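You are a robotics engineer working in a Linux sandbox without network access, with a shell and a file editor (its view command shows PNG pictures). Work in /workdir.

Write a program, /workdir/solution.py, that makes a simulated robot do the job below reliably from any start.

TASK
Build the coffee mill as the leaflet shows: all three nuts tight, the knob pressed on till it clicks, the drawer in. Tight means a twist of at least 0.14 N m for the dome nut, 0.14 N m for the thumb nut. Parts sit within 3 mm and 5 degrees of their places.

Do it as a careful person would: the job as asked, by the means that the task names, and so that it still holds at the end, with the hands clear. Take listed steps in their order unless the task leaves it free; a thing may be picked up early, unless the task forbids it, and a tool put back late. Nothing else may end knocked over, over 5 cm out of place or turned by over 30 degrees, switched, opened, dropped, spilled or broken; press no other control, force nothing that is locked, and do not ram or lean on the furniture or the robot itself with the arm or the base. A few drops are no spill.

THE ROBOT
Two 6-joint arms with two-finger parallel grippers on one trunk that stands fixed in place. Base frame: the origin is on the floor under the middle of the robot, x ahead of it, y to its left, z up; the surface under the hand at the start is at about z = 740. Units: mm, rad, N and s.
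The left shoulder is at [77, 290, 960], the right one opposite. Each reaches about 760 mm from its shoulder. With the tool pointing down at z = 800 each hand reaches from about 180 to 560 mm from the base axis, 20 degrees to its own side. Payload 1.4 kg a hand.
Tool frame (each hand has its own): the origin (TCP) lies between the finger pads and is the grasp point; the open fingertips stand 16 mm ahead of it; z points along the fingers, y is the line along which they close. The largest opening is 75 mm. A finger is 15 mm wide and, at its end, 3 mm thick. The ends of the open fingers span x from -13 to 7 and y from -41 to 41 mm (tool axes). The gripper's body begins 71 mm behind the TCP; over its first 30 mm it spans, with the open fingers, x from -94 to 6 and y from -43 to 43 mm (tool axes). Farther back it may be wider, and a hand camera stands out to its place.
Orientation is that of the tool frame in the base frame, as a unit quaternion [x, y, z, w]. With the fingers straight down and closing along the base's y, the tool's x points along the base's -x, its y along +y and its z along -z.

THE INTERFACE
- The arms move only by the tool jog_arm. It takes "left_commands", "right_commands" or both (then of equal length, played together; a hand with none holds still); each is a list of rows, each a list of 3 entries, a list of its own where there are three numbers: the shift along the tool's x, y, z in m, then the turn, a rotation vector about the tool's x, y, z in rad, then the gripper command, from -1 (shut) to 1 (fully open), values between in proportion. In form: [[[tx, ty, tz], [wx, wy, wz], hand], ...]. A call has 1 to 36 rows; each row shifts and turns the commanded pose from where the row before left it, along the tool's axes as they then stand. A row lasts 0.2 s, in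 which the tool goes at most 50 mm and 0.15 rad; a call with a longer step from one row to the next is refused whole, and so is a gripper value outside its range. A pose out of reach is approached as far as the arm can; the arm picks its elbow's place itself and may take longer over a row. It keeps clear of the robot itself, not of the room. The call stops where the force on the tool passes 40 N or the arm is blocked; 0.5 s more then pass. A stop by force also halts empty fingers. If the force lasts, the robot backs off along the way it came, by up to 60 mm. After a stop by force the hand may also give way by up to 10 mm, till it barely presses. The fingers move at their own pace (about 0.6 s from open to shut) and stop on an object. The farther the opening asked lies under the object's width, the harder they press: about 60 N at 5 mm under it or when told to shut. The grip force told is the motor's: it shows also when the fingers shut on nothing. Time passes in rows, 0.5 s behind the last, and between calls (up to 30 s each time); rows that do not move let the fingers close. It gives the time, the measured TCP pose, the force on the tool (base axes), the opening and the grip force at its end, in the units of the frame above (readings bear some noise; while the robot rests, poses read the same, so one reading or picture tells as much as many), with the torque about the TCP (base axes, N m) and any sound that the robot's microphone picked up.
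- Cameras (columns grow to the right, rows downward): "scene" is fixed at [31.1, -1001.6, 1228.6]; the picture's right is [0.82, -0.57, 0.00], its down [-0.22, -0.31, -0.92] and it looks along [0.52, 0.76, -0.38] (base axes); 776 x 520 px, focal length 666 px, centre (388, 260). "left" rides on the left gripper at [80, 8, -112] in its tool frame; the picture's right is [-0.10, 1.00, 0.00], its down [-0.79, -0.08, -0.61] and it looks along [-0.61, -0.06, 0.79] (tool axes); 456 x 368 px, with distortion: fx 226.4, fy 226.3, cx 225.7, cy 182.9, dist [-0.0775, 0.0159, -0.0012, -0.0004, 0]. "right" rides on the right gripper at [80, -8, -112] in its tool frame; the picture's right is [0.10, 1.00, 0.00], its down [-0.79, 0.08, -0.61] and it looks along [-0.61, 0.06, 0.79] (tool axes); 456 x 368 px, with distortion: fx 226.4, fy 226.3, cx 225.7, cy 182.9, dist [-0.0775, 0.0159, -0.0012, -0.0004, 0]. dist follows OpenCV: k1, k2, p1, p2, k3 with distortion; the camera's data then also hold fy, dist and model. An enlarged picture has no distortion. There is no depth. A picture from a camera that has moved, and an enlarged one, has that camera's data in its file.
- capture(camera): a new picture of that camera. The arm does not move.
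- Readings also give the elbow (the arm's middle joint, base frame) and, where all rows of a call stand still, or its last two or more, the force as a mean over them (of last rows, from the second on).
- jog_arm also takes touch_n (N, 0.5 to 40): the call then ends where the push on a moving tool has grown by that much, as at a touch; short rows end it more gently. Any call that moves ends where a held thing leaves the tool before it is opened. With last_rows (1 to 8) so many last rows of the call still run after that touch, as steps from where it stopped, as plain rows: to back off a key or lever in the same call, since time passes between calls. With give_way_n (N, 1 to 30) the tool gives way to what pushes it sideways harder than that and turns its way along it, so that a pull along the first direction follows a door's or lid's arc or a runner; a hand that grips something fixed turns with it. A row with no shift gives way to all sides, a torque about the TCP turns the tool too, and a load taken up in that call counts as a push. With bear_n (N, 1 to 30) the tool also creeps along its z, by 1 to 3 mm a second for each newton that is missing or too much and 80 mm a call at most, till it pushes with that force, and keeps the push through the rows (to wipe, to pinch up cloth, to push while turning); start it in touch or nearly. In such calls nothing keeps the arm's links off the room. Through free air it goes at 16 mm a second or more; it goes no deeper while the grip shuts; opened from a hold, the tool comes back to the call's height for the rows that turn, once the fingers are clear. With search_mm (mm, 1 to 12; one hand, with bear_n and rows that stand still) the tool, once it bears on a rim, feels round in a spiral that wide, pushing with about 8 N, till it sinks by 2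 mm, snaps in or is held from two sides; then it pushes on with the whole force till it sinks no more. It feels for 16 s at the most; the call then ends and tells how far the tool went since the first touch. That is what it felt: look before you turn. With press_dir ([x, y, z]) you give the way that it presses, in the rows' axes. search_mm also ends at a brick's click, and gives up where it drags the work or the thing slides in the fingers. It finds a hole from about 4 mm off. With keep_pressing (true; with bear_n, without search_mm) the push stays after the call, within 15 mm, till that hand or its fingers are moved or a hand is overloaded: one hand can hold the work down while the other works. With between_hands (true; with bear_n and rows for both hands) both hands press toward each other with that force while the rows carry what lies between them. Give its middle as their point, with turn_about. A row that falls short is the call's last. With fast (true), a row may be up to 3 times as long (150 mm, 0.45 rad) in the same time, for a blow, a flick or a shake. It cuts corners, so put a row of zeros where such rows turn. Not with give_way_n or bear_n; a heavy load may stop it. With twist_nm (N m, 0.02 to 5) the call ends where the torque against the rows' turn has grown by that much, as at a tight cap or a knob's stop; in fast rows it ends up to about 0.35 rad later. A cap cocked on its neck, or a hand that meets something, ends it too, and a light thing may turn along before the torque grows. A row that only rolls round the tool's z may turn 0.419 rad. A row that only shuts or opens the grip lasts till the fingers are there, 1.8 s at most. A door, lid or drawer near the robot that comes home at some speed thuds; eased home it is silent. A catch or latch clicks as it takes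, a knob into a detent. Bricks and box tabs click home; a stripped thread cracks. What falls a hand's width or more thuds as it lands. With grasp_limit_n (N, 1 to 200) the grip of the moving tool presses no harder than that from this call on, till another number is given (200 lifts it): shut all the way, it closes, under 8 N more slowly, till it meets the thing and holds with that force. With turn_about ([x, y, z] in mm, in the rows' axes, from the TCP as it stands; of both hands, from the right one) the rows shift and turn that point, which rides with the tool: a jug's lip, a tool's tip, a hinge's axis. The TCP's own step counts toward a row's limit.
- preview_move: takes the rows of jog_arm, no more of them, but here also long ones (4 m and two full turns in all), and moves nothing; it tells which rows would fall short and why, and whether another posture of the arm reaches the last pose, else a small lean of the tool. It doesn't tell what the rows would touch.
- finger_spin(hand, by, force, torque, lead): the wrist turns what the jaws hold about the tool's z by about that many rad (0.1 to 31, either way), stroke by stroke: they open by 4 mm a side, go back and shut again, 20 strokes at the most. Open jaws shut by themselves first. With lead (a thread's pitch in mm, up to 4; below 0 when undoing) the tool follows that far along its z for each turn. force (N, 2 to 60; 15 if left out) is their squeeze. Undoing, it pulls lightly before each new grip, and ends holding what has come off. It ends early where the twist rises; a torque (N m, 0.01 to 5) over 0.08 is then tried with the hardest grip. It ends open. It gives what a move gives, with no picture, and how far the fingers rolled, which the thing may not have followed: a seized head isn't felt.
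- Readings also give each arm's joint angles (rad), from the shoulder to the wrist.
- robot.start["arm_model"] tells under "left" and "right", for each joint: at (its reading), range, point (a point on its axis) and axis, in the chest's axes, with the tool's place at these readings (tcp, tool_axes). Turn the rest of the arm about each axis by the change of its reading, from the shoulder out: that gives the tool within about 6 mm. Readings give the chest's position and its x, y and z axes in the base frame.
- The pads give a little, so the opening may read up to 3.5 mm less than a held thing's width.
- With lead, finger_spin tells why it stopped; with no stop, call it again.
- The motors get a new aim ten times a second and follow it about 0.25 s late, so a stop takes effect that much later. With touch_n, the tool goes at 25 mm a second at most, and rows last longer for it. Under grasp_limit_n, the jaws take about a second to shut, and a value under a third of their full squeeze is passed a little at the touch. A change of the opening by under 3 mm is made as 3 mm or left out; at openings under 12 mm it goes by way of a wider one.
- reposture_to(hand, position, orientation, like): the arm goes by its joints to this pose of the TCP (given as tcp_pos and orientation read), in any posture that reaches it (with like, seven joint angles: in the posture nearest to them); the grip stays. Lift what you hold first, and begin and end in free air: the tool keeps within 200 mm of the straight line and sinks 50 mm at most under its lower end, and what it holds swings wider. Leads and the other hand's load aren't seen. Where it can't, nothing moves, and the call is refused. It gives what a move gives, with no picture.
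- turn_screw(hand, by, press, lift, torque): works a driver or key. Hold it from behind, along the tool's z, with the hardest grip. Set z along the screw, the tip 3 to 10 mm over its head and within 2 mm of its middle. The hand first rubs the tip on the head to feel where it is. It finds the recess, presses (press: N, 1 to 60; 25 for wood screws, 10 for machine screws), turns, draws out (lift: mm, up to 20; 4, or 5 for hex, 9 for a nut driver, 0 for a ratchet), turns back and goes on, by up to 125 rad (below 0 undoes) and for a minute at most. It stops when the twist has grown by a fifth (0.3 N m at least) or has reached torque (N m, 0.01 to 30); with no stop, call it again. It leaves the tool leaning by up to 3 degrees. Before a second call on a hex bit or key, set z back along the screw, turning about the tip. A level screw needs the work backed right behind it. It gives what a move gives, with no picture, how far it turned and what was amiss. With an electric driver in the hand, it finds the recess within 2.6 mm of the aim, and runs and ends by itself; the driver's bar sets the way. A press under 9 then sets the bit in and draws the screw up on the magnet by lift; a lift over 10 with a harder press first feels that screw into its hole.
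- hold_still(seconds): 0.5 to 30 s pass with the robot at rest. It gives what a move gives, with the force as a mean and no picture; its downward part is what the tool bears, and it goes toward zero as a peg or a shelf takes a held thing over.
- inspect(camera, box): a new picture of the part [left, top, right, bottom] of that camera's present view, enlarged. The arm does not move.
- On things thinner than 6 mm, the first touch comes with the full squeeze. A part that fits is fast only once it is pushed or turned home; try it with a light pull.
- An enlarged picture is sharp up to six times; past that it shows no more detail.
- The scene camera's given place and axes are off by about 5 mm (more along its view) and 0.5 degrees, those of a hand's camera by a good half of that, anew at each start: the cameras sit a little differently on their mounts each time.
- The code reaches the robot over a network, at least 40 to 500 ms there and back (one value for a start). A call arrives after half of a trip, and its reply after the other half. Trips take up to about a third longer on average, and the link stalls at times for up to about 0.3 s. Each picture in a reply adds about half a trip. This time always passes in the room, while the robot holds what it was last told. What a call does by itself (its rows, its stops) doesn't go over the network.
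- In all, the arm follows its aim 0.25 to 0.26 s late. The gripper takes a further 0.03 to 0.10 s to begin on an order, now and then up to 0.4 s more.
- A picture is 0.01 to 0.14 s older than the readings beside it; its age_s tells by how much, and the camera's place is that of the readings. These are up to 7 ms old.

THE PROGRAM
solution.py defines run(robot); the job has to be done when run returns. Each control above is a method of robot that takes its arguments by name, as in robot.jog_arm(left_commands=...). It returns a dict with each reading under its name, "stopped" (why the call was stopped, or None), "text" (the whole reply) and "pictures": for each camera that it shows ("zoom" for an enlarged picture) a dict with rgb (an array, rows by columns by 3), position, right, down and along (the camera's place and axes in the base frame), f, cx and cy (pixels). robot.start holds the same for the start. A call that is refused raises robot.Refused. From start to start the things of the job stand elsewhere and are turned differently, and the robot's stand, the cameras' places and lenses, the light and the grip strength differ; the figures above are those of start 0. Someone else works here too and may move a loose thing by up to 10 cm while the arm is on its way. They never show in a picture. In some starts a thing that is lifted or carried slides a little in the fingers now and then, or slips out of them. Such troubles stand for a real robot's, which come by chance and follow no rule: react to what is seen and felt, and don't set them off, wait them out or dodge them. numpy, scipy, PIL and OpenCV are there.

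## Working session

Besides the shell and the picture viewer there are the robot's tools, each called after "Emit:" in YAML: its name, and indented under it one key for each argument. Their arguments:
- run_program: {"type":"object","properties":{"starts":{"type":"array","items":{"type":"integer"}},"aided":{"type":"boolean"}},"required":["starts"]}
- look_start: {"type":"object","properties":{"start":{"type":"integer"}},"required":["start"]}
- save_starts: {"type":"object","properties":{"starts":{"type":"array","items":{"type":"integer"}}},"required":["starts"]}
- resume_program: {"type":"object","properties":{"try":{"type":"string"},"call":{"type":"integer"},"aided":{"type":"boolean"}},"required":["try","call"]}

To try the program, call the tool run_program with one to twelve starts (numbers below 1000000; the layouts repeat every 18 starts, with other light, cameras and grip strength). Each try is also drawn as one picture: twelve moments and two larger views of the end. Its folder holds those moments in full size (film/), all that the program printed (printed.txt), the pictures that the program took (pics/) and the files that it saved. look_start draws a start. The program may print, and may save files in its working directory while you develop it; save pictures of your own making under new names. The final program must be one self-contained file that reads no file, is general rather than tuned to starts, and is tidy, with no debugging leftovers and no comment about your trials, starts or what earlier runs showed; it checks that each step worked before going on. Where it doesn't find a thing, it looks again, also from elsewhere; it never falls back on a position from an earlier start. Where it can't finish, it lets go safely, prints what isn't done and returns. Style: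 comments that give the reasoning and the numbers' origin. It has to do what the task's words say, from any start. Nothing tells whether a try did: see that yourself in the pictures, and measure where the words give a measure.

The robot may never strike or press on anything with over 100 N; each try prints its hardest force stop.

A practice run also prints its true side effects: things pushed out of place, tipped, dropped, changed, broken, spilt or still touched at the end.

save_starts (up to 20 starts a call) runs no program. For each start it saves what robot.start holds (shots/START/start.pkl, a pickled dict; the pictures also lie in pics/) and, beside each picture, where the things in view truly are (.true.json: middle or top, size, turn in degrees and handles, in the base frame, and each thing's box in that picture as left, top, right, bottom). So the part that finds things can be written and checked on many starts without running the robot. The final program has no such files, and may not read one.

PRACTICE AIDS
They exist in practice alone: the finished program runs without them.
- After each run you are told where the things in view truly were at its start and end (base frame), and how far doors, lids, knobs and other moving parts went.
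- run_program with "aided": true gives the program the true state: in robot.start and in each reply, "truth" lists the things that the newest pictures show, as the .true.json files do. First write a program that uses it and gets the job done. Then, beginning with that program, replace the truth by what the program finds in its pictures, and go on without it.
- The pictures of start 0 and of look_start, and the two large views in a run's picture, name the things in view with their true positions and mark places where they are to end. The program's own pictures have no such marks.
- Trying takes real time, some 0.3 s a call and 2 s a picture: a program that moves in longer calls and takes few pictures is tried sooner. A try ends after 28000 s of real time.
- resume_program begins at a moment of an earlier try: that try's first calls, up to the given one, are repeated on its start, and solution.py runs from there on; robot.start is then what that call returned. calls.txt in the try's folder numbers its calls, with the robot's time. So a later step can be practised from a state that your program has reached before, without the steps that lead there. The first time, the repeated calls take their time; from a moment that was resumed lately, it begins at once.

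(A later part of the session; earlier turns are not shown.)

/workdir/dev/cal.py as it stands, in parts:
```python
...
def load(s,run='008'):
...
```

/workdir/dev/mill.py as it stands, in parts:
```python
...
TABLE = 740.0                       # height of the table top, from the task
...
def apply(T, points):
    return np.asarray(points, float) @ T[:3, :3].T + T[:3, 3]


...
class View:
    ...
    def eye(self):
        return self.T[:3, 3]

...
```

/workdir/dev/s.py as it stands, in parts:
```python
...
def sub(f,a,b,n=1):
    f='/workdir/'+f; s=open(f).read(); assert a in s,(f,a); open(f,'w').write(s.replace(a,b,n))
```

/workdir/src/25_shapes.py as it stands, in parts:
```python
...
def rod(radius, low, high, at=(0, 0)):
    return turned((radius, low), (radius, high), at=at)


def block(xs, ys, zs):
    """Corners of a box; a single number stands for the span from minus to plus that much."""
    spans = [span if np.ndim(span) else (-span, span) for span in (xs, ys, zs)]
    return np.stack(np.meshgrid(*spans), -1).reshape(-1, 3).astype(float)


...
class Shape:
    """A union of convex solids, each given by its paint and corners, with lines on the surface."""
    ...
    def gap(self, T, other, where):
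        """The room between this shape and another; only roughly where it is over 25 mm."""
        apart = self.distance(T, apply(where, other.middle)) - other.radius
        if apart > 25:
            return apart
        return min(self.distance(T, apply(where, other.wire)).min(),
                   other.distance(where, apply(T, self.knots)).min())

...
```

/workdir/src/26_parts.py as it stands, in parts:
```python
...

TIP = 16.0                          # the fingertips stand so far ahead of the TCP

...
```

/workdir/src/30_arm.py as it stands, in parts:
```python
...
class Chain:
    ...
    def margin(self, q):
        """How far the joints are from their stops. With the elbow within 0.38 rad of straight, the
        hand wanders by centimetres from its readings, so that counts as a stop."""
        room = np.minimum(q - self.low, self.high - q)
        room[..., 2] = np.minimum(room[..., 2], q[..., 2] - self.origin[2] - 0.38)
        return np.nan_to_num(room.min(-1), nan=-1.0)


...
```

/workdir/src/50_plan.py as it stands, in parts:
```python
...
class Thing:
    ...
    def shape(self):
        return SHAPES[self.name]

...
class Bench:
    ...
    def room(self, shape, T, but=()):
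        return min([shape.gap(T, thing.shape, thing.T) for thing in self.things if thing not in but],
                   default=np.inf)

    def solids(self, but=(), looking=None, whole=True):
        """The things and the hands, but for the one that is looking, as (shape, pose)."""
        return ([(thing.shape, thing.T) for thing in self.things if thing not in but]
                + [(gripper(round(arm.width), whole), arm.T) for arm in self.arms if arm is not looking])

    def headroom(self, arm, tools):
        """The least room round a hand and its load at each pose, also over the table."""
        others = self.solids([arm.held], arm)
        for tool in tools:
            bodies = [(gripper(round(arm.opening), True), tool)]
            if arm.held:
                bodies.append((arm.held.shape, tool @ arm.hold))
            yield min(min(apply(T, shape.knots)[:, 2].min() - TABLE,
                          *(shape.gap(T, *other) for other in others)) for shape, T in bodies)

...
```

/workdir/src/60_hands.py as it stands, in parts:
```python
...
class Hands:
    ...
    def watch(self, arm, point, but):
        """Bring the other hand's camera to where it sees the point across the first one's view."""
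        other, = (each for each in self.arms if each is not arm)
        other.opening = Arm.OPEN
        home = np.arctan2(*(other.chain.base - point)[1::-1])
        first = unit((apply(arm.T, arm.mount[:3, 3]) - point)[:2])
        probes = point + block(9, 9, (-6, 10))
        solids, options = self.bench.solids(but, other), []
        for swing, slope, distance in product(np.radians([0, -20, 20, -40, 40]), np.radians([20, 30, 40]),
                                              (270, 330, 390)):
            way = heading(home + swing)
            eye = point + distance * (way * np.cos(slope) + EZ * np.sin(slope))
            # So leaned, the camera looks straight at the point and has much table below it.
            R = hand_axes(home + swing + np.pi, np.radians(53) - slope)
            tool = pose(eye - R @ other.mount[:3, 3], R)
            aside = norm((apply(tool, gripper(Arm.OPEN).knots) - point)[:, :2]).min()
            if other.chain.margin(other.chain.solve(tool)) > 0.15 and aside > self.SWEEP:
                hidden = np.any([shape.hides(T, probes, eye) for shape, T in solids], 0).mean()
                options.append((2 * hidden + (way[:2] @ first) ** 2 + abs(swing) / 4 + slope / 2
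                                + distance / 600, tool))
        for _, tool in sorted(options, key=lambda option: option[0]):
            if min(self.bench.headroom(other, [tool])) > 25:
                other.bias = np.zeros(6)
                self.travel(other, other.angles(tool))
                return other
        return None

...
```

```bash
cd /workdir; cat src/72_mill.py src/74_nuts.py src/76_top.py
```

```text
    # Measuring the mill

    def two_views(self, watcher, points):
        """Enlarged pictures of the points from the left hand and from the watching one."""
        wides = [(arm, self.eyes.look(arm)) for arm in (self.left, watcher) if arm]
        self.note("located", [wide.located for _, wide in wides])
        self.carry(self.left)
        return [self.close_up(arm, wide, points) for arm, wide in wides if wide.located or arm is self.left]

    def find_mill(self, watcher):
        box = self.part("box")
        self.refit(box, self.two_views(watcher, apply(box.T, box.shape.knots)), STANDING, 6)
        for thing in self.bench.things:
            if thing.seat is not None:
                thing.T = box.T @ thing.seat

    def fitted(self, thing):
        thing.seat = inv(self.part("box").T) @ thing.T

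    def spindle_tip(self, views=()):
        """The spindle's pin stays in its bearing, but it may lean."""
        spindle = self.part("spindle")
        if views:
            self.refit(spindle, views, np.eye(6)[:, 3:5] * 0.02, 5)
            self.fitted(spindle)
        return apply(spindle.T, (0, 0, SPINDLE_TOP - SEATS["spindle"]))

    # Fitting a part

    def bring(self, thing, seats, rise, grasps=None):
        """Fetch a part and hold it a little more than rise over one of its seats on the box.

        Gives its goal there, and the hand that watches."""
        box, arm = self.part("box"), self.left
        _, goal = self.fetch(thing, box.T @ seats, (rise + 8) * EZ, [arm], grasps)
        seat = inv(box.T) @ goal
        self.go(arm, self.over(goal, rise + 12))
        watcher = self.watch(arm, goal[:3, 3] + rise * EZ, [thing])
        self.find_mill(watcher)
        return box.T @ seat, watcher

    def over(self, goal, rise):
        """The left tool's pose that has the held part so high over the goal."""
        return shifted(goal, rise * EZ) @ inv(self.left.hold)

    def measure(self, watcher, *points):
        """See how the part sits in the fingers; gives the views, which also show the points."""
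        arm = self.left
        views = self.two_views(watcher, np.vstack([apply(arm.held.T, arm.held.shape.knots), *points]))
        self.check_hold(arm, views)
        return views

    def enter(self, goal, rise, depth, mouth=0.0, turn=0.02):
        """Lower the held part through a narrow place, which it meets so high over the goal."""
        arm = self.left
        point = apply(arm.hold, (0, 0, mouth))
        self.slide(arm, self.over(goal, rise + 5), 40, free=False)
        self.eyes.look(arm)
        arm.settle(self.over(goal, rise + 2.5), 0.7, point, turn)
        self.note("before", arm, self.over(goal, rise))
        inside = self.over(goal, rise - depth)
        for radius in (2, 3.5, None):
            if arm.creep(inside, point, 1.3 * turn):
                self.carry(arm)
                self.note("inside", arm, inside)
                return
            self.note("stuck", arm, inside)
            if radius:
                self.wiggle(shifted(inside, (arm.T - inside)[2, 3] * EZ), radius)
        self.carry(arm)
        raise Trouble(f"the {arm.held.name} does not go in")

    def wiggle(self, tool, radius):
        """Feel for the hole in a small circle, pressing lightly."""
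        arm, weight = self.left, self.left.load
        arm.bear(weight - 2.5)
        arm.follow([arm.angles(shifted(tool, radius * heading(angle) * (angle < 7)), 0.0)
                    for angle in np.arange(0, 8, 0.7)], free=False)
        arm.bear(weight)

    def set_home(self, goal, watcher, rise):
        """Press the held part onto its seat, leave it there, and see that it sits right."""
        arm, thing = self.left, self.left.held
        self.slide(arm, self.over(goal, 0), 30, free=False)
        arm.bear(-4)
        self.note("pressed", arm, self.over(goal, 0))
        self.measure(watcher)
        self.note("seat", inv(goal) @ thing.T)
        if abs(thing.T[2, 3] - goal[2, 3]) > 2:
            raise Trouble(f"the {thing.name} does not reach its seat")
        self.leave(goal, watcher, rise)

    def leave(self, goal, watcher, rise):
        arm, thing = self.left, self.left.held
        self.release(arm)
        self.slide(arm, shifted(arm.T, (rise + 8) * EZ))
        views = self.two_views(watcher, apply(thing.T, thing.shape.knots))
        self.refit(thing, views, np.diag([1, 1, 2, 0.02, 0.02, 0.02]), 4)
        self.note("left", inv(goal) @ thing.T, inv(self.part("box").T) @ thing.T)
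        self.fitted(thing)
        return views

    def set_spindle(self):
        clear = TOP - SEATS["spindle"] + 5
        goal, watcher = self.bring(self.part("spindle"), seats_of("spindle"), clear)
        self.measure(watcher)
        self.enter(goal, 7, 5)          # the pin is 7 mm long
        self.set_home(goal, watcher, clear + 12)

    def over_spindle(self, name, seats, grasps=None):
        """Bring a part over the spindle's tip; gives its goal, that goal in line with the tip, and the watcher."""
        clear = SPINDLE_TOP - SEATS[name]
        goal, watcher = self.bring(self.part(name), seats, clear, grasps)
        tip = self.spindle_tip(self.measure(watcher, self.spindle_tip() - 25 * EZ))
        return goal, shifted(goal, (tip - goal[:3, 3]) * [1, 1, 0]), watcher

    def set_burr(self):
        goal, in_line, watcher = self.over_spindle("ring burr", seats_of("ring burr"))
        clear = SPINDLE_TOP - SEATS["ring burr"]
        self.slide(self.left, self.over(in_line, clear + 5))
        self.slide(self.left, self.over(in_line, clear - 35))
        self.enter(goal, TOP - SEATS["ring burr"], 5)
        self.set_home(goal, watcher, clear)

    def set_hopper(self):
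        goal, in_line, watcher = self.over_spindle("hopper", seats_of("hopper", 2, np.pi / 4))
        clear = SPINDLE_TOP - SEATS["hopper"]
        self.enter(in_line, clear - BOSS, SHOULDERS, BOSS)
        self.enter(goal, STUD_TOP - TOP, 4, turn=0.007)
        self.set_home(goal, watcher, clear)

    def slip_on(self, name):
        goal, in_line, watcher = self.over_spindle(name, seats_of(name))
        clear = SPINDLE_TOP - SEATS[name]
        self.enter(in_line, clear, SHOULDERS)
        self.set_home(goal, watcher, clear)

    # The nuts

    def free_turn(self, nut, seat):
        """The first and last heading of the longest stroke that the left hand can give a nut."""
        arm, grasp = self.left, GRASPS[nut.name][0]
        hand, solids = gripper(LOOSE, True), self.bench.solids([nut], arm)
        if self.right.held is None:     # then it will make way
            solids.pop()

        def free(yaw):
            tools = [upright(*seat[:3, 3] + rise * EZ, yaw) @ grasp.T for rise in (2, 7)]
            return all(arm.reaches(T) and min(hand.gap(T, *solid) for solid in solids) > 2 for T in tools)

        outward = np.arctan2(*(seat[:3, 3] - arm.chain.base)[1::-1])
        runs = [list(run) for fits, run in groupby(outward + np.radians(range(120, -121, -5)), free) if fits]
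        run = max(runs, key=len, default=[])
        if len(run) < 10:
            raise Trouble(f"there is no room to turn the {nut.name}")
        return run[0], run[-1]

    def stroke(self, nut, last, step):
        """Turn the gripped nut on to the heading last; gives whether it met resistance."""
        arm, grasp = self.left, GRASPS[nut.name][0]
        centre, yaw = nut.T[:3, 3], yaw_of(arm.T @ inv(grasp.T))
        commands = arm.led(arm.arc_to(upright(*centre, yaw) @ grasp.T, centre, -clockwise(yaw, last), step, PITCH))
        stopped = arm.play([*commands, commands[-1]], False, fast=True, twist_nm=0.12)
        turned = clockwise(yaw, yaw_of(arm.T @ inv(grasp.T)))
        nut.T = upright(*centre - EZ * PITCH * turned / (2 * np.pi), yaw - turned)
        self.note("stroke", arm, nut.T @ grasp.T, arm.torque, np.degrees(turned))
        return stopped is not None

    def turn_back(self, nut, first, step):
        arm, grasp = self.left, GRASPS[nut.name][0]
        arm.opening = LOOSE
        arm.play([arm.q] * 2, False)
        arm.follow(arm.arc_to(nut.T @ grasp.T, nut.T[:3, 3], clockwise(first, yaw_of(nut.T)), step), fast=True)
        nut.T = upright(*nut.T[:3, 3], first)
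        self.note("back", arm, nut.T @ grasp.T)

    def tighten(self, nut, last):
        """Turn on by degrees until the wrist feels the twist; False if the stroke ends first."""
        arm, grasp = self.left, GRASPS[nut.name][0]
        for _ in range(15):
            if clockwise(yaw_of(nut.T), last) < 0.05:
                break
            before = arm.angles(nut.T @ grasp.T)
            nut.T = nut.T @ pose(R=rot(-0.05 * EZ))
            q = arm.angles(nut.T @ grasp.T, 0.0)
            arm.play([q + arm.band * np.clip((q - before) / 0.002, -1, 1)] * 2, False)
            self.note("twist", arm, nut.T @ grasp.T, arm.torque)
            if arm.torque[2] > TIGHT:
                return True
        return False

    def caught(self, nut):
        """Whether the thread holds the nut against a light pull."""
        arm, start = self.left, self.left.T
        self.slide(arm, shifted(start, 12 * EZ), 30, free=False)
        self.note("pull", arm, start)
        return (arm.T - start)[2, 3] < 4

    def run_down(self, nut, seat, watcher):
        """Screw on the nut, which the left hand holds on the tip of its thread."""
        arm, grasp = self.left, GRASPS[nut.name][0]
        first, last = self.free_turn(nut, seat)
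        nut.T = upright(*seat[:2, 3], nut.T[2, 3], yaw_of(nut.T))
        arm.held = None
        arm.bear(-3)
        self.stroke(nut, last, 0.12)
        arm.bear(0)
        if not self.caught(nut):
            arm.held = nut
            self.carry(arm)
            raise Trouble(f"the {nut.name} does not catch its thread")
        for count in range(40):
            self.turn_back(nut, first, 0.25 if count else 0.12)
            if count % 4 == 0:
                self.refit(nut, self.two_views(watcher, apply(nut.T, nut.shape.knots)),
                           np.eye(6)[:, :3] * [2, 2, 1], 3)
                self.note("nut", inv(seat) @ nut.T)
            arm.settle(nut.T @ grasp.T, 2.5, (0, 0, TIP), 0.035)
            self.grip(arm, 0)
            if self.stroke(nut, last, 0.25) and self.tighten(nut, last):
                break
        else:
            raise Trouble(f"the {nut.name} does not get tight")
        arm.opening = LOOSE
        arm.play([arm.q] * 3, False)
        self.slide(arm, shifted(arm.T, 50 * EZ))
        self.refit(nut, self.two_views(watcher, apply(nut.T, nut.shape.knots)), np.eye(6)[:, :3] * 2, 3)
        self.note("nut", inv(seat) @ nut.T)
        self.fitted(nut)

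    def set_thumb_nut(self, stud):
        nut, box = self.part("thumb nut"), self.part("box")
        seat = pose((*stud, SEATS["thumb nut"]))
        first, _ = self.free_turn(nut, box.T @ seat)
        clear = STUD_TOP - SEATS["thumb nut"]
        # From 20 mm over the stud, the hand's own camera still sees it under the nut.
        seats = np.array([seat @ upright(0, 0, 0, first - yaw_of(box.T) - less) for less in (0.1, 0.3)])
        goal, watcher = self.bring(nut, seats, clear + 18, GRASPS["thumb nut"][:1])
        tip = Thing("stud", box.T @ pose((*stud, 0)))
        self.refit(tip, self.measure(watcher, apply(tip.T, tip.shape.knots)),
                   np.eye(6)[:, :3] * [1.5, 1.5, 0.5], 3, box)
        goal = shifted(goal, (tip.T - goal)[:3, 3] * [1, 1, 0])
        self.enter(goal, clear, 0.8)
        self.run_down(nut, goal, watcher)

    # The crank, its nut and its knob

    def look_over(self, point):
        """Bring the empty left hand's camera nearly over a point of the mill; gives the watcher."""
        arm = self.left
        outward = np.arctan2(*(point - arm.chain.base)[1::-1])
        arm.opening = Arm.OPEN
        self.go(arm, pose(point + 35 * heading(outward) + 45 * EZ, hand_axes(outward)))
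        watcher = self.watch(arm, point, [])
        self.find_mill(watcher)
        return watcher

    def find_square(self):
        """The turn from the box's x to the nearest flat of the spindle's square."""
        spindle, box = self.part("spindle"), self.part("box")
        watcher = self.look_over(self.spindle_tip())
        self.spindle_tip(self.two_views(watcher, [self.spindle_tip(), self.spindle_tip() - 25 * EZ]))
        square = Thing("square", spindle.T)
        views = self.two_views(watcher, apply(square.T, square.shape.knots))
        tries = [fit(square.shape, spindle.T @ upright(0, 0, 0, yaw), views,
                     np.diag([0.4, 0.4, 0.4, 0, 0, 0.1]), 0.8) for yaw in np.radians(range(0, 90, 6))]
        self.note("squares", [(round(np.degrees(wrap(yaw_of(T) - yaw_of(box.T), np.pi / 2)), 1), round(float(b), 2)) for T, b in tries])
        square.T, borne = max(tries, key=lambda entry: entry[1])
        self.note("refit", square, square.T, borne, views, [])
        return wrap(yaw_of(square.T) - yaw_of(box.T), np.pi / 2)

    def swing_crank(self):
        """With the left hand on the crank or its knob, turn it to where the leaflet shows it."""
        arm, crank = self.left, self.part("crank")
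        angle = wrap(yaw_of(self.part("box").T) - yaw_of(crank.T))
        if abs(angle) > 0.03:
            grip = inv(arm.T) @ crank.T
            arm.follow(arm.arc_to(arm.T, crank.T[:3, 3], angle, 0.05), free=False)
            crank.T = upright(*crank.T[:3, 3], yaw_of(arm.T @ grip))
            self.carry(arm)
            self.note("swung", arm, arm.T, np.degrees([angle, wrap(yaw_of(self.part("box").T) - yaw_of(crank.T))]))

    def set_crank(self):
        arm, box = self.left, self.part("box")
        yaw = self.find_square()
        grasps = [grasp for grasp in GRASPS["crank"] if arm.reaches(box.T @ seats_of("crank")[0] @ grasp.T)]
        _, in_line, watcher = self.over_spindle("crank", seats_of("crank", 1, yaw), grasps)
        clear = SPINDLE_TOP - SEATS["crank"]
        self.enter(in_line, clear, clear - 4, turn=0.015)
        self.slide(arm, self.over(in_line, 1), 30, free=False)
        self.swing_crank()
        self.set_home(upright(*in_line[:3, 3], yaw_of(box.T)), watcher, clear + 10)

    def hold_crank(self):
        """The right hand holds the crank's pin, nearly level so as to stay under the left one."""
        arm, crank = self.right, self.part("crank")
        ways = [(cost + grasp.cost, grasp) for grasp in STEADY for cost, _ in self.bench.holds(
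            arm, crank, crank.T[None], [grasp], -40 * (crank.T @ grasp.T)[:3, 2]).values()]
        if not ways:
            raise Trouble("the crank cannot be held")
        arm.grasp = min(ways, key=lambda way: way[0])[1]
        arm.opening, tool = arm.grasp.opening, crank.T @ arm.grasp.T
        self.note("steady", STEADY.index(arm.grasp), len(ways))
        self.go(arm, shifted(tool, -40 * tool[:3, 2]))
        self.eyes.look(arm)
        self.slide(arm, shifted(tool, 4 * tool[:3, 2]), 30)
        arm.settle(shifted(tool, 4 * tool[:3, 2]), 2.5, turn=0.04)
        self.grip(arm, 0)
        self.note("shut", arm, tool)
        arm.held, arm.hold = crank, inv(arm.T) @ crank.T
        if arm.width < 2:
            raise Trouble("the right hand has missed the crank")

    def let_go_of_crank(self):
        arm = self.right
        arm.play([arm.q], False)
        self.release(arm)
        self.slide(arm, shifted(arm.T, -50 * arm.T[:3, 2]))

    def set_dome_nut(self):
        nut, box, crank = self.part("dome nut"), self.part("box"), self.part("crank")
        outward = np.arctan2(*(box.T[:3, 3] - self.left.chain.base)[1::-1])
        seats = seats_of("dome nut", 1, outward + 1.2 - yaw_of(box.T))
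        _, in_line, watcher = self.over_spindle("dome nut", seats, GRASPS["dome nut"][:1])
        self.find_crank(watcher)
        self.enter(in_line, SPINDLE_TOP - SEATS["dome nut"], 0.8)
        self.hold_crank()
        self.run_down(nut, in_line, None)
        self.let_go_of_crank()

    def find_crank(self, watcher):
        crank = self.part("crank")
        views = self.two_views(watcher, apply(crank.T, crank.shape.knots))
        self.refit(crank, views, np.diag([0.7, 0.7, 0.7, 0.01, 0.01, 0.1]), 8)
        self.fitted(crank)

    def set_knob(self):
        arm, knob, crank = self.left, self.part("knob"), self.part("crank")
        self.find_crank(self.look_over(crank.middle + 20 * EZ))
        seat = pose((*PIN, SEATS["knob"] - SEATS["crank"]))
        goal, watcher = self.bring(knob, crank.seat @ seat @ turns(24), PIN_LENGTH + 12)
        self.find_crank(watcher)
        self.measure(watcher)
        goal = upright(*(crank.T @ seat)[:3, 3], yaw_of(goal))
        self.enter(goal, PIN_LENGTH, 6)
        self.slide(arm, self.over(goal, 0), 20, free=False)
        arm.bear(-3)
        self.note("pressed", arm, self.over(goal, 0))
        self.leave(goal, watcher, 30)

    def press_knob(self):
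        """Take the knob from above and press it home."""
        arm, knob, crank = self.left, self.part("knob"), self.part("crank")
        outward = np.arctan2(*(knob.middle - arm.chain.base)[1::-1])
        knob.T = upright(*knob.T[:3, 3], outward)
        if not self.take(arm, knob, PRESS):
            raise Trouble("the knob was missed")
        arm.load_point = apply(arm.hold, (0, 0, 28))
        for force in (12, 20, 28, 36):
            clicked = arm.push(force)
            self.carry(arm)
            self.note("push", arm, knob.T @ PRESS.T, force, (inv(crank.T) @ knob.T)[:3, 3])
            if clicked:
                break
        self.swing_crank()
        self.leave(crank.T @ pose((*PIN, 8)), None, 30)

    # The drawer

    def set_drawer(self):
        arm, drawer, box = self.left, self.part("drawer"), self.part("box")
        home = pose((0, -69.8, FLOOR))

        def out(distance, rise=0.0):
            return box.T @ shifted(home, (0, -distance, rise))

        self.fetch(drawer, out(38, 2)[None], -95 * box.T[:3, 1], [arm], GRASPS["drawer"][:8])
        self.go(arm, out(135, 25) @ inv(arm.hold))
        watcher = self.watch(arm, out(30, 50)[:3, 3], [drawer])
        self.find_mill(watcher)
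        self.measure(watcher)
        self.slide(arm, out(128, 4) @ inv(arm.hold), 40, free=False)
        self.measure(watcher)
        arm.settle(out(124, 3.5) @ inv(arm.hold), 1.2, apply(arm.hold, (0, 116, 0)), 0.012)
        self.note("before", arm, out(124, 3.5) @ inv(arm.hold))
        for distance, rise in ((100, 3), (38, 1.5)):
            self.slide(arm, out(distance, rise) @ inv(arm.hold), 25, free=False)
            self.note("drawer", arm, out(distance, rise) @ inv(arm.hold))
        if norm((drawer.T - out(38))[:3, 3]) > 12:
            raise Trouble("the drawer does not go in")
        self.release(arm)
        self.slide(arm, shifted(arm.T, 45 * EZ - 5 * box.T[:3, 1]))
        drawer.T = out(-(inv(out(0)) @ drawer.T)[1, 3])
        self.find_drawer(watcher)

    def find_drawer(self, watcher):
        drawer, box = self.part("drawer"), self.part("box")
        along = np.c_[np.r_[10 * box.T[:3, 1], 0, 0, 0], np.diag([1.5, 1.5, 0.5, 0, 0, 0.015])]
        self.refit(drawer, self.two_views(watcher, apply(drawer.T, block(56, (-30, 0), (0, 41)))), along, 6)
        self.fitted(drawer)
        self.note("drawer at", drawer.seat)

    def shut_drawer(self):
        arm, drawer, box = self.left, self.part("drawer"), self.part("box")
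        inwards = box.T[:3, 1]
        R = hand_axes(yaw_of(box.T) + np.pi / 2, np.radians(40))
        face = apply(drawer.T, (0, -28.5, 20))
        way = -69.8 - drawer.seat[1, 3]
        tool = pose(face - R @ (-3, 0, TIP), R)
        arm.opening = 0
        self.go(arm, shifted(tool, -15 * inwards))
        self.eyes.look(arm)
        arm.settle(shifted(tool, -10 * inwards), 2)
        self.slide(arm, shifted(tool, (way - 6) * inwards), 25, free=False)
        self.note("pushed", arm, shifted(tool, way * inwards))
        self.slide(arm, shifted(tool, (way + 5) * inwards), 8, free=False)
        self.note("pushed", arm, shifted(tool, way * inwards))
        drawer.seat[1, 3] += (arm.T - tool)[:3, 3] @ inwards
        self.slide(arm, shifted(arm.T, -30 * inwards + 30 * EZ), free=False)
        self.find_mill(None)
        self.find_drawer(None)
```

```bash
cd /workdir; cat dev/rec.py dev/session.py dev/common.py dev/e8.py dev/b.sh dev/o.sh dev/dry.py dev/off.py dev/lg.py dev/tools.py
```

```text
# ---- development only ----
import pickle, time as _time, sys as _sys
np.set_printoptions(precision=2, suppress=True, linewidth=200)
_OUT = None
def dbg(*a):
    global _OUT
    if _OUT is None: _OUT = open('out.txt', 'w')
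    print(*a, file=_OUT, flush=True)
_KEYS = ('time', 'chest', 'tcp_pos', 'orientation', 'wrist_', 'grip_width', 'grasp_force', 'joint angles', 'elbow', 'mean force', 'joints allow')
def extra(r):
    return ' | '.join(l for l in r['text'].split('\n') if not any(k in l[:28] for k in _KEYS))
class Recorder:
    def __init__(s, robot):
        s.robot = robot; s.start = robot.start; s.Refused = robot.Refused; s.n = 0; s.log = []; s.t = 0
    def __getattr__(s, name):
        f = getattr(s.robot, name)
        def call(**k):
            s.n += 1
            r = f(**k)
            s.t = r.get('time', s.t)
            s.log.append((s.n, name, k, {a: b for a, b in r.items() if a != 'pictures'}))
            return r
        return call
def strip(v):
    import copy
    v = copy.copy(v); v.cache = {}
    return dict(v.__dict__)
# ---- development only: checkpoints ----
import types, io, glob, os
_mod = types.ModuleType('millmod'); _mod.__dict__.update(globals()); _sys.modules['millmod'] = _mod
for _k, _v in list(globals().items()):
    if isinstance(_v, type) and _v.__module__ in (globals().get('__name__'), 'builtins') and _k[0] != '_' and _v.__qualname__ == _k and _k not in dir(__import__('builtins')):
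        _v.__module__ = 'millmod'
class _P(pickle.Pickler):
    def persistent_id(s, o):
        if isinstance(o, Recorder): return ('robot',)
        if isinstance(o, Shape):
            for k, v in SHAPES.items():
                if v is o: return ('shape', k)
        if isinstance(o, View): o.cache = {}
        return None
def loads_state(f, robot=None):
    class U(pickle.Unpickler):
        def persistent_load(s, p): return robot if p[0] == 'robot' else SHAPES[p[1]]
    return U(open(f, 'rb')).load()
def checkpoint(job, label):
    r = job.robot; r.hold_still(seconds=0.5)
    _P(open(f'ck_{r.n:04d}_{label.replace(" ", "_")}.pkl', 'wb')).dump((job, r.n, r.t))
    dbg(f'== checkpoint {label}: call {r.n} t={r.t} cpu={_time.process_time():.0f}')
def resumed(robot):
    """the checkpoint whose readings match this start, if it is a resumed try"""
    if robot.start['time'] < 1: return None
    me = os.path.basename(os.getcwd()).split('start')[-1]
    for f in sorted(glob.glob(f'/workdir/runs/*_start{me}/ck_*.pkl'), reverse=True):
        idx = open(os.path.dirname(f) + '/out.txt').read()
        n = int(os.path.basename(f)[3:7])
        ts = [float(l.split('t=')[1].split()[0]) for l in idx.split('\n') if l.startswith('== checkpoint') and f'call {n} ' in l]
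        if ts and -0.06 < robot.start['time'] - ts[0] < (0.06 if '_start' in f and int(f.split('/')[-2][:3]) > 14 else 1.5):
            job, robot.n, robot.t = loads_state(f, robot); dbg('resumed from', f); return job, os.path.basename(f)[8:-4].replace('_', ' ')
    raise RuntimeError(f'no checkpoint for {robot.start["time"]}')
_SN = [0]
def snap(view, items, label, scale=2, blockers=()):
    im = cv2.resize((255 * (view.rgb / 255.) ** 0.8).astype(np.uint8), None, fx=scale, fy=scale, interpolation=cv2.INTER_CUBIC)
    for sh, T in items:
        p, _ = sh.outline(T, view, blockers, count=250)
        if len(p) == 0: continue
        for x, y in np.rint((view.project(apply(T, p)) + 0.5) * scale - 0.5).astype(int): im[max(y - 1, 0):y + 1, max(x - 1, 0):x + 1] = (0, 255, 0)
    _SN[0] += 1; os.makedirs('snaps', exist_ok=True)
    cv2.imwrite(f'snaps/{_SN[0]:03d}_{label.replace(" ", "_")}.jpg', im[..., ::-1])
def show(T): return np.r_[T[:3, 3], np.degrees([yaw_of(T), tilt_of(T)])]
def diff(A, B): return change_between(A, B) * [1, 1, 1, 57.3, 57.3, 57.3]
TRUTH_NAMES = {'mill box': 'box', 'burr spindle': 'spindle', 'ring burr': 'ring burr', 'mill hopper': 'hopper', 'hopper lid': 'lid', 'spacer sleeve': 'sleeve', 'grind setting ring': 'setting ring', 'mill crank': 'crank', 'grounds drawer': 'drawer', 'thumb nut': 'thumb nut', 'dome nut': 'dome nut', 'crank knob': 'knob'}
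def truth_things(truth):
    out = []
    for t in truth:
        n = TRUTH_NAMES.get(t['name'])
        if n is None or 'centre' not in t or any(o.name == n and norm(o.middle - t['centre']) < 3 for o in out): continue
        R = rot(EZ * np.radians(t['yaw'])) @ rot(EX * np.radians(t['tilt']))
        out.append(Thing(n, pose(np.array(t['centre']) - R @ SHAPES[n].middle, R)))
    return out
def seed(job, views):
    things = truth_things(job.robot.start['truth'])
    for th in things:
        vs = sorted([v for v in views if v.dist is not None and v.shows(v.project(th.middle), 15)], key=lambda v: norm(v.eye - th.middle))[:3]
        starts = [shifted(th.T, (dx, dy, 0)) for dx in (-6, 6) for dy in (-6, 6)]
        if th.name == 'knob': starts = [upright(*th.middle[:2], TABLE, a) @ resting('knob') for a in np.arange(12) * np.pi / 6]
        if th.name == 'box':
            starts = [shifted(T, (0, 0, TABLE - T[2, 3])) for T in starts]
        bl = [(o.shape, o.T) for o in things if o is not th and o.name in ('box', 'drawer', 'hopper')]
        if not vs: dbg('unseen', th.name); continue
        if th.name != 'knob': starts = [upright(*apply(T, th.shape.middle)[:2], TABLE, yaw_of(T)) @ resting(th.name) for T in starts]
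        T, sc = max((fit(th.shape, T, vs, STANDING, 8, bl) for T in starts), key=lambda e: e[1]); th.T = T
    b = [t for t in things if t.name == 'box'][0]; c = b.T[:3, 3] + (0, 140, 0)
    vs = sorted([v for v in views if v.dist is not None and v.shows(v.project(c), 15)], key=lambda v: norm(v.eye - c))[:3]
    T, sc = max((fit(SHAPES['stand'], upright(c[0] + dx, c[1] + dy), vs, STANDING, 12, [(b.shape, b.T)]) for dx in range(-100, 101, 20) for dy in range(-60, 41, 20)), key=lambda e: e[1])
    dbg('stand', show(T), sc); things.append(Thing('stand', T))
    job.bench.things = things
def _note(self, kind, *a):
    t = f'[{self.robot.n} {self.robot.t:.0f}s]'
    if kind == 'refit':
        th, T, borne, views, bl = a; dbg(t, 'refit', th.name, round(borne, 2), diff(th.T, T), 'at', show(T), 'snap', _SN[0] + 1)
        for v in views: snap(v, [(th.shape, T)], th.name, blockers=bl)
    elif kind == 'plan':
        th, np_, nd, direct, way = a
        dbg(t, 'plan', th.name, np_, nd, 'direct' if direct else 'relay', way and (round(way[0], 2), way[1].side, GRASPS[th.name].index(way[2]), show(way[3]), '->', show(way[4])), 'cpu', round(_time.process_time()))
    elif a and isinstance(a[0], Arm): dbg(t, kind, a[0].side, diff(a[1], a[0].T), 'F', a[0].force, 'w', a[0].width, extra(a[0].reply)[:200], *a[2:])
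    else: dbg(t, kind, *[show(x) if np.shape(x) == (4, 4) else x for x in a])
Hands.note = _note
def run(robot):
    import traceback
    robot = Recorder(robot); got = resumed(robot)
    try:
        if got: job, label = got
        else:
            job = Job(robot); views = job.survey(); seed(job, views); label = 'surveyed'; checkpoint(job, label)
        names = ['surveyed'] + [n for n, _ in STEPS]
        for n, f in STEPS[names.index(label):]:
            f(job); checkpoint(job, n)
    except Exception: dbg(traceback.format_exc())
    finally:
        pickle.dump(robot.log, open('log.pkl', 'wb'))
from functools import partial
STEPS = [('box', Job.set_box), ('spindle', Job.set_spindle), ('burr', Job.set_burr), ('hopper', Job.set_hopper)]
STEPS += [(f'nut{k}', partial(Job.set_thumb_nut, stud=STUDS[k])) for k in range(2)]
STEPS += [(n, partial(Job.slip_on, name=n)) for n in ('lid', 'sleeve', 'setting ring')]
STEPS += [('crank', Job.set_crank), ('dome', Job.set_dome_nut), ('knob', Job.set_knob), ('press', Job.press_knob), ('drawer', Job.set_drawer), ('shut', Job.shut_drawer)]
cd /workdir; python dev/build.py dev/rec.py dev/session.py dev/common.py dev/$1.py && python -m pyflakes solution.py 2>/dev/null | head; python -c "import solution"
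# o.sh RUN [lines]: the tails of a run's logs, without traceback noise
for f in /workdir/runs/$1_start*/out.txt; do echo "#### $f"; grep -v -e '^ *[~^]*$' -e 'located \[True, True\]' -e '^    ' $f | sed 's/np.float64//; s/array//g; s/  */ /g; s/File "solution.py", //' | tail -${2:-30} | cut -c1-${3:-170}; done
# dry.py CHECKPOINT STEP: plans a step up to its first robot call
from off import *
import solution, traceback
class Stop(Exception): pass
class Fake:
    n=0; t=0
    def __getattr__(s,k): raise Stop(k)
solution.dbg=print
job,n,t=loads_state(sys.argv[1], Fake())
for name in sys.argv[2:]:
    try: dict(STEPS)[name](job)
    except Stop as e: print(name,'->',e)
import sys; sys.path.insert(0,'/workdir')
from solution import *
import json
def pic(f):
    d=json.load(open(f[:-4]+'.json')); d['rgb']=cv2.imread(f)[...,::-1]; return d
import glob
def replay(run, job, calls=None):
    """(call, arm, view) of the hand pictures of a run, located"""
    log=pickle.load(open(run+'/log.pkl','rb')); files=[f for f in sorted(glob.glob(run+'/pics/*.png'),key=lambda f:int(os.path.basename(f).split('_')[0])) if not os.path.basename(f).startswith('000')]
    shots=[e for e in log if e[1] in('capture','inspect')]; files=files[-len(shots):]
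    arms={a.side:a for a in job.arms}; wide={}; out=[]; k=0
    for n,name,kw,r in log:
        if name in('jog_arm','hold_still'):
            for a in job.arms: a.read(r); a.bias=np.zeros(6)
            continue
        f=files[k]; k+=1
        if kw['camera']=='scene' or (calls and not calls[0]<=n<=calls[1]): continue
        a=arms[kw['camera']]; v=View(pic(f))
        if name=='capture':
            job.eyes.place(v,a,a.T); v.located=job.eyes.map.locate(v,10) is not None; wide[a.side]=v
        else:
            if a.side not in wide: continue
            w=wide[a.side]; v.T=w.T@inv(w.given)@v.given; v.located=w.located
            v.blind=cv2.dilate(gripper(round(a.width)).draw(np.zeros(v.blind.shape,np.uint8),w.T@inv(a.mount),v),np.ones((5,5),np.uint8))>0
        out.append((n,a.side,v))
    return out
from off import *
log=pickle.load(open(sys.argv[1]+'/log.pkl','rb'))
for n,name,k,r in log:
    if int(sys.argv[2])<=n<=int(sys.argv[3]):
        s=[x for x in('left','right') if x+'_commands' in k]
        if s: s=s[0]; print(n,r['time'],s,len(k[s+'_commands']),r[s+'_tcp_pos'],r[s+'_joint angles'],r[s+'_wrist_force'],r[s+'_wrist_torque'],r[s+'_grip_width'],extra(r)[:600])
        else: print(n,name,k)
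import sys,pickle
sys.path.insert(0,'/workdir/dev')
from mill import *
from mont import montage
np.set_printoptions(precision=2,suppress=True,linewidth=200)
def unstrip(d):
    v=View.__new__(View); v.__dict__.update(d); v.cache={}; return v
def rectify(v,T,origin,u,w,ur,wr,scale=3,gamma=1,step=10):
    """picture laid on the plane origin+a*u+b*w of frame T, with a grid"""
    a=np.arange(ur[0],ur[1],1/scale); b=np.arange(wr[0],wr[1],1/scale)
    P=np.array(origin,float)+a[None,:,None]*np.array(u)+b[:,None,None]*np.array(w)
    px=v.project(apply(T,P)).astype(np.float32)
    im=cv2.remap(v.rgb,px,None,cv2.INTER_CUBIC); im=(255*(im/255.)**gamma).astype(np.uint8); o=im.copy()
    for k in range(int(np.ceil(ur[0]/step))*step,int(ur[1]),step):
        x=int(round((k-ur[0])*scale)); cv2.line(o,(x,0),(x,im.shape[0]),(255,0,0) if k%(5*step)==0 else (0,255,255),1)
    for k in range(int(np.ceil(wr[0]/step))*step,int(wr[1]),step):
        y=int(round((k-wr[0])*scale)); cv2.line(o,(0,y),(im.shape[1],y),(255,0,0) if k%(5*step)==0 else (0,255,255),1)
    im=cv2.addWeighted(im,0.75,o,0.25,0)
    for k in range(int(np.ceil(ur[0]/step/5))*step*5,int(ur[1]),step*5): cv2.putText(im,str(k),(int((k-ur[0])*scale)+2,12),0,0.4,(255,255,0))
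    for k in range(int(np.ceil(wr[0]/step/5))*step*5,int(wr[1]),step*5): cv2.putText(im,str(k),(2,int((k-wr[0])*scale)-2),0,0.4,(255,255,0))
    return im
def save(ims,f='/workdir/v/a.png',cols=None):
    cols=cols or len(ims); h=max(i.shape[0] for i in ims); w=max(i.shape[1] for i in ims)
    M=np.zeros((h*((len(ims)+cols-1)//cols),w*cols,3),np.uint8)
    for k,i in enumerate(ims): M[k//cols*h:k//cols*h+i.shape[0],k%cols*w:k%cols*w+i.shape[1]]=i
    cv2.imwrite(f,M[...,::-1])
def overlay(v,items,scale=2,gamma=1,blockers=(),crop=None):
    im=(255*(v.rgb/255.)**gamma).astype(np.uint8)
    im=cv2.resize(im,None,fx=scale,fy=scale,interpolation=cv2.INTER_CUBIC); allp=[]
    for sh,T in items:
        p,_=sh.outline(T,v,blockers,count=350)
        if len(p)==0: continue
        px=(v.project(apply(T,p))+0.5)*scale-0.5; allp.append(px)
        for x,y in np.rint(px).astype(int): im[max(y-1,0):y+1,max(x-1,0):x+1]=(0,255,0)
    if crop and allp:
        p=np.vstack(allp); a=np.maximum(p.min(0)-crop,0).astype(int); b=(p.max(0)+crop).astype(int); im=im[a[1]:b[1],a[0]:b[0]]
    return im
def truth_pose(t):
    R=rot(EZ*np.radians(t['yaw']))@rot(EX*np.radians(t['tilt']))
    return pose(np.array(t['centre'])-R@[0,0,t['size'][2]/2],R)
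```

```bash
cd /workdir; sh dev/o.sh 027 20 250; python dev/lg.py runs/027_start7 300 330 | cut -c1-700 | tail -5; python - <<'E'
import pickle
s=pickle.load(open('shots/0/start.pkl','rb'))
print(s['arm_model']['right'])
E
```

```text
#### /workdir/runs/027_start7/out.txt
resumed from /workdir/runs/024_start7/ck_0294_hopper.pkl
[294 411s] plan thumb nut 5 1 direct ((1.55), 'left', 0, ([420.26, 300.29, 740. , -0.18, 0. ]), '->', ([307.73, 30.83, 836. , -34.55, 0. ])) cpu 1
[298 421s] refit thumb nut 0.86 [-0.09 0.12 0. 0. 0. -1.25] at [420.16 300.41 740. -1.43 0. ] snap 1
[302 427s] shut left [ 0.63 -0.56 0.18 -0.43 -0.59 -0.06] F [-1.7 -0.1 0.2] w 18.6 
[303 428s] borne left [ -0.2 0.03 -39.94 -0. 0.08 -0.01] F [-1.4 0. -0.7] w 18.6 
[304 430s] lifted left [ 0.4 0.16 -2.24 -0.03 0.24 -0. ] F [ 0.5 1.7 -2.1] w 18.6 
Traceback (most recent call last):
millmod.Trouble: the right arm was stopped on its way (out of reach)
302 427.4 left 3 [420.7, 296.2, 759.4] [-0.019, 0.826, 0.0, 1.592, 0.796, 1.501, -0.012] [-1.7, -0.1, 0.2] [-0.01, -0.01, -0.01] 18.6 
303 428.2 left 1 [420.6, 296.4, 759.5] [-0.021, 0.826, 0.0, 1.59, 0.798, 1.501, -0.012] [-1.4, 0.0, -0.7] [0.0, 0.0, 0.01] 18.6 
304 430.3 left 7 [421.4, 295.8, 797.4] [-0.019, 0.752, 0.0, 1.552, 0.913, 1.501, -0.012] [0.5, 1.7, -2.1] [0.02, 0.03, 0.01] 18.6 
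305 435.2 left 20 [309.9, 38.3, 898.0] [0.75, 0.607, 0.0, 1.372, 1.223, 1.489, 0.175] [0.8, -0.3, 0.3] [-0.02, 0.02, -0.02] 18.6 
306 439.5 right 24 [190.5, -170.5, 972.1] [0.843, -0.764, 0.0, 2.396, 0.918, 1.684, 0.173] [1.7, 0.6, 2.1] [-0.05, 0.02, -0.07] 75.1 right hand out of reach, approached as far as the arm can: row 18 (row 18: the arm would meet the robot's body; short by 6.0 mm and 0.035 rad)
{'at': [0.49114, 0.18082, 0.0, 1.57446, 1.38841, 1.55596, 0.4763], 'range': [[-2.58309, 3.01942], [-1.53589, 2.05949], [0.0, 0.0], [0.03491, 3.05433], [-1.53589, 1.53589], [0.03491, 3.10669], [-2.05949, 2.05949]], 'point': [[60.0, -300.0, -40.9], [77.6, -290.5, 0.0], [77.6, -290.5, 0.0], [119.5, -268.2, 259.7], [341.5, -149.4, 273.8], [376.3, -130.8, 199.7], [341.1, -149.0, 164.5]], 'axis': [[0.0, 0.0, 1.0], [-0.4717, 0.8818, 0.0], [0.0, 0.0, 0.0], [-0.4717, 0.8818, 0.0], [-0.4717, 0.8818, 0.0], [-0.8818, -0.4717, 0.002], [-0.0087, 0.0121, -0.9999]], 'slides': [False, False, False, False, False, False, False], 'tcp': [296.0, -148.1, 33.9], 'tool_axes': [[-0.9999, -0.0148, 0.0085], [-0.0147, 0.9998, 0.0122], [-0.0087, 0.0121, -0.9999]]}
```

View /workdir/start0/pics/000_scene.png

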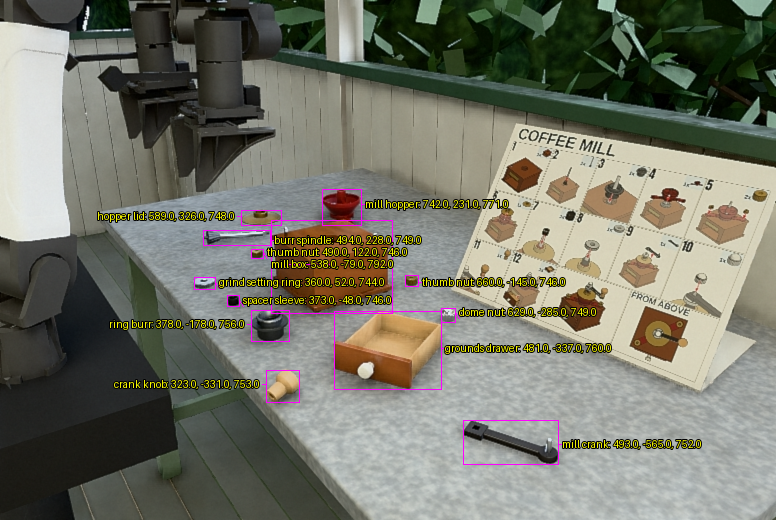

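```bash
cd /workdir; cat dev/s.py; python - <<'E'
import sys; sys.path.insert(0,'dev')
from s import sub
sub('src/26_parts.py','''TIP = 16.0 ''','''# The robot's platform and the columns of its arms, in the base frame.
TRUNK = Shape(("black", block((-200, 170), 430, (790, 865))),
              *[("black", rod(60, 865, 1010, (60, y))) for y in (300, -300)])
TIP = 16.0 ''')
sub('src/50_plan.py','''        others = self.solids([arm.held], arm)
''','''        others = self.solids([arm.held], arm) + [(TRUNK, np.eye(4))]
''')
sub('src/50_plan.py','''        return min([shape.gap(T, thing.shape, thing.T) for thing in self.things if thing not in but],
                   default=np.inf)''','''        return min([shape.gap(T, thing.shape, thing.T) for thing in self.things if thing not in but]
                   + [shape.gap(T, TRUNK, np.eye(4))])''')
sub('src/30_arm.py','''        room[..., 2] = np.minimum(room[..., 2], q[..., 2] - self.origin[2] - 0.38)
''','''        room[..., 2] = np.minimum(room[..., 2], q[..., 2] - self.origin[2] - 0.38)
        room[..., 1] = np.minimum(room[..., 1], q[..., 1] + 0.65)      # or the hand meets the shoulder
''')
sub('src/60_hands.py','np.radians([0, -20, 20, -40, 40])','np.radians(range(-60, 61, 20))')
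E
grep -n "def gap" -A8 src/25_shapes.py
```

```text
import sys
def sub(f,a,b,n=1):
    f='/workdir/'+f; s=open(f).read(); assert a in s,(f,a); open(f,'w').write(s.replace(a,b,n))
77:    def gap(self, T, other, where):
78-        """The room between this shape and another; only roughly where it is over 25 mm."""
79-        apart = self.distance(T, apply(where, other.middle)) - other.radius
80-        if apart > 25:
81-            return apart
82-        return min(self.distance(T, apply(where, other.wire)).min(),
83-                   other.distance(where, apply(T, self.knots)).min())
84-
85-    def hides(self, T, points, eye, skin=0.25):
```

```bash
cd /workdir; python - <<'E'
import sys; sys.path.insert(0,'dev')
from s import sub
sub('src/50_plan.py','''        others = self.solids([arm.held], arm) + [(TRUNK, np.eye(4))]
''','''        others = self.solids([arm.held], arm)
''')
sub('src/50_plan.py','''[shape.gap(T, TRUNK, np.eye(4))]''','''[TRUNK.gap(np.eye(4), shape, T)]''')
sub('src/50_plan.py','''            yield min(min(apply(T, shape.knots)[:, 2].min() - TABLE,
''','''            yield min(min(apply(T, shape.knots)[:, 2].min() - TABLE, TRUNK.gap(np.eye(4), shape, T),
''')
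E
sh dev/b.sh e8
```

```text
(no output)
```

Emit:
resume_program:
  try: "024_start7"
  call: 294
  aided: true

```text
start 7: the program ran to its end; ended at 953 s after 316 calls; force stops 0; side effects: cm lid is still touched; picture: runs/028_start7/film.png
truly, at the start (base frame, mm): mill box middle [542.0, 114.0, 792.0], turned -156.0 degrees; burr spindle middle [321.0, 416.0, 749.0], turned 124.0 degrees; ring burr middle [317.0, 269.0, 756.0], turned 11.0 degrees; mill hopper middle [566.0, 450.0, 771.0], turned 81.0 degrees; hopper lid middle [363.0, 526.0, 748.0], turned 166.0 degrees; spacer sleeve middle [488.0, 302.0, 746.0], turned 36.0 degrees; grind setting ring middle [374.0, -39.0, 744.0], turned 65.0 degrees; mill crank middle [412.0, -155.0, 752.0], turned 141.0 degrees; grounds drawer middle [569.0, -87.0, 760.0], turned -93.0 degrees; thumb nut middle [382.0, 119.0, 746.0], turned 59.0 degrees; thumb nut middle [337.0, 132.0, 746.0], turned 69.0 degrees; dome nut middle [302.0, -209.0, 749.0], turned 65.0 degrees; crank knob middle [389.0, -268.0, 753.0], turned 171.0 degrees
truly, at the end (base frame, mm): mill box middle [349.0, 92.0, 792.0], turned -172.0 degrees; burr spindle middle [349.0, 92.0, 858.0], turned 117.0 degrees; ring burr middle [349.0, 92.0, 824.0], turned -128.0 degrees; mill hopper middle [350.0, 92.0, 860.0], turned 53.0 degrees; hopper lid middle [349.0, 95.0, 896.0], turned 40.0 degrees; spacer sleeve middle [488.0, 302.0, 746.0], turned 36.0 degrees; grind setting ring middle [374.0, -39.0, 744.0], turned 65.0 degrees; mill crank middle [412.0, -155.0, 752.0], turned 141.0 degrees; grounds drawer middle [569.0, -87.0, 760.0], turned -93.0 degrees; thumb nut middle [303.0, 31.0, 842.0], turned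 -14.0 degrees; thumb nut middle [395.0, 153.0, 842.0], turned -167.0 degrees; dome nut middle [302.0, -209.0, 749.0], turned 65.0 degrees; crank knob middle [389.0, -268.0, 753.0], turned 171.0 degrees
```

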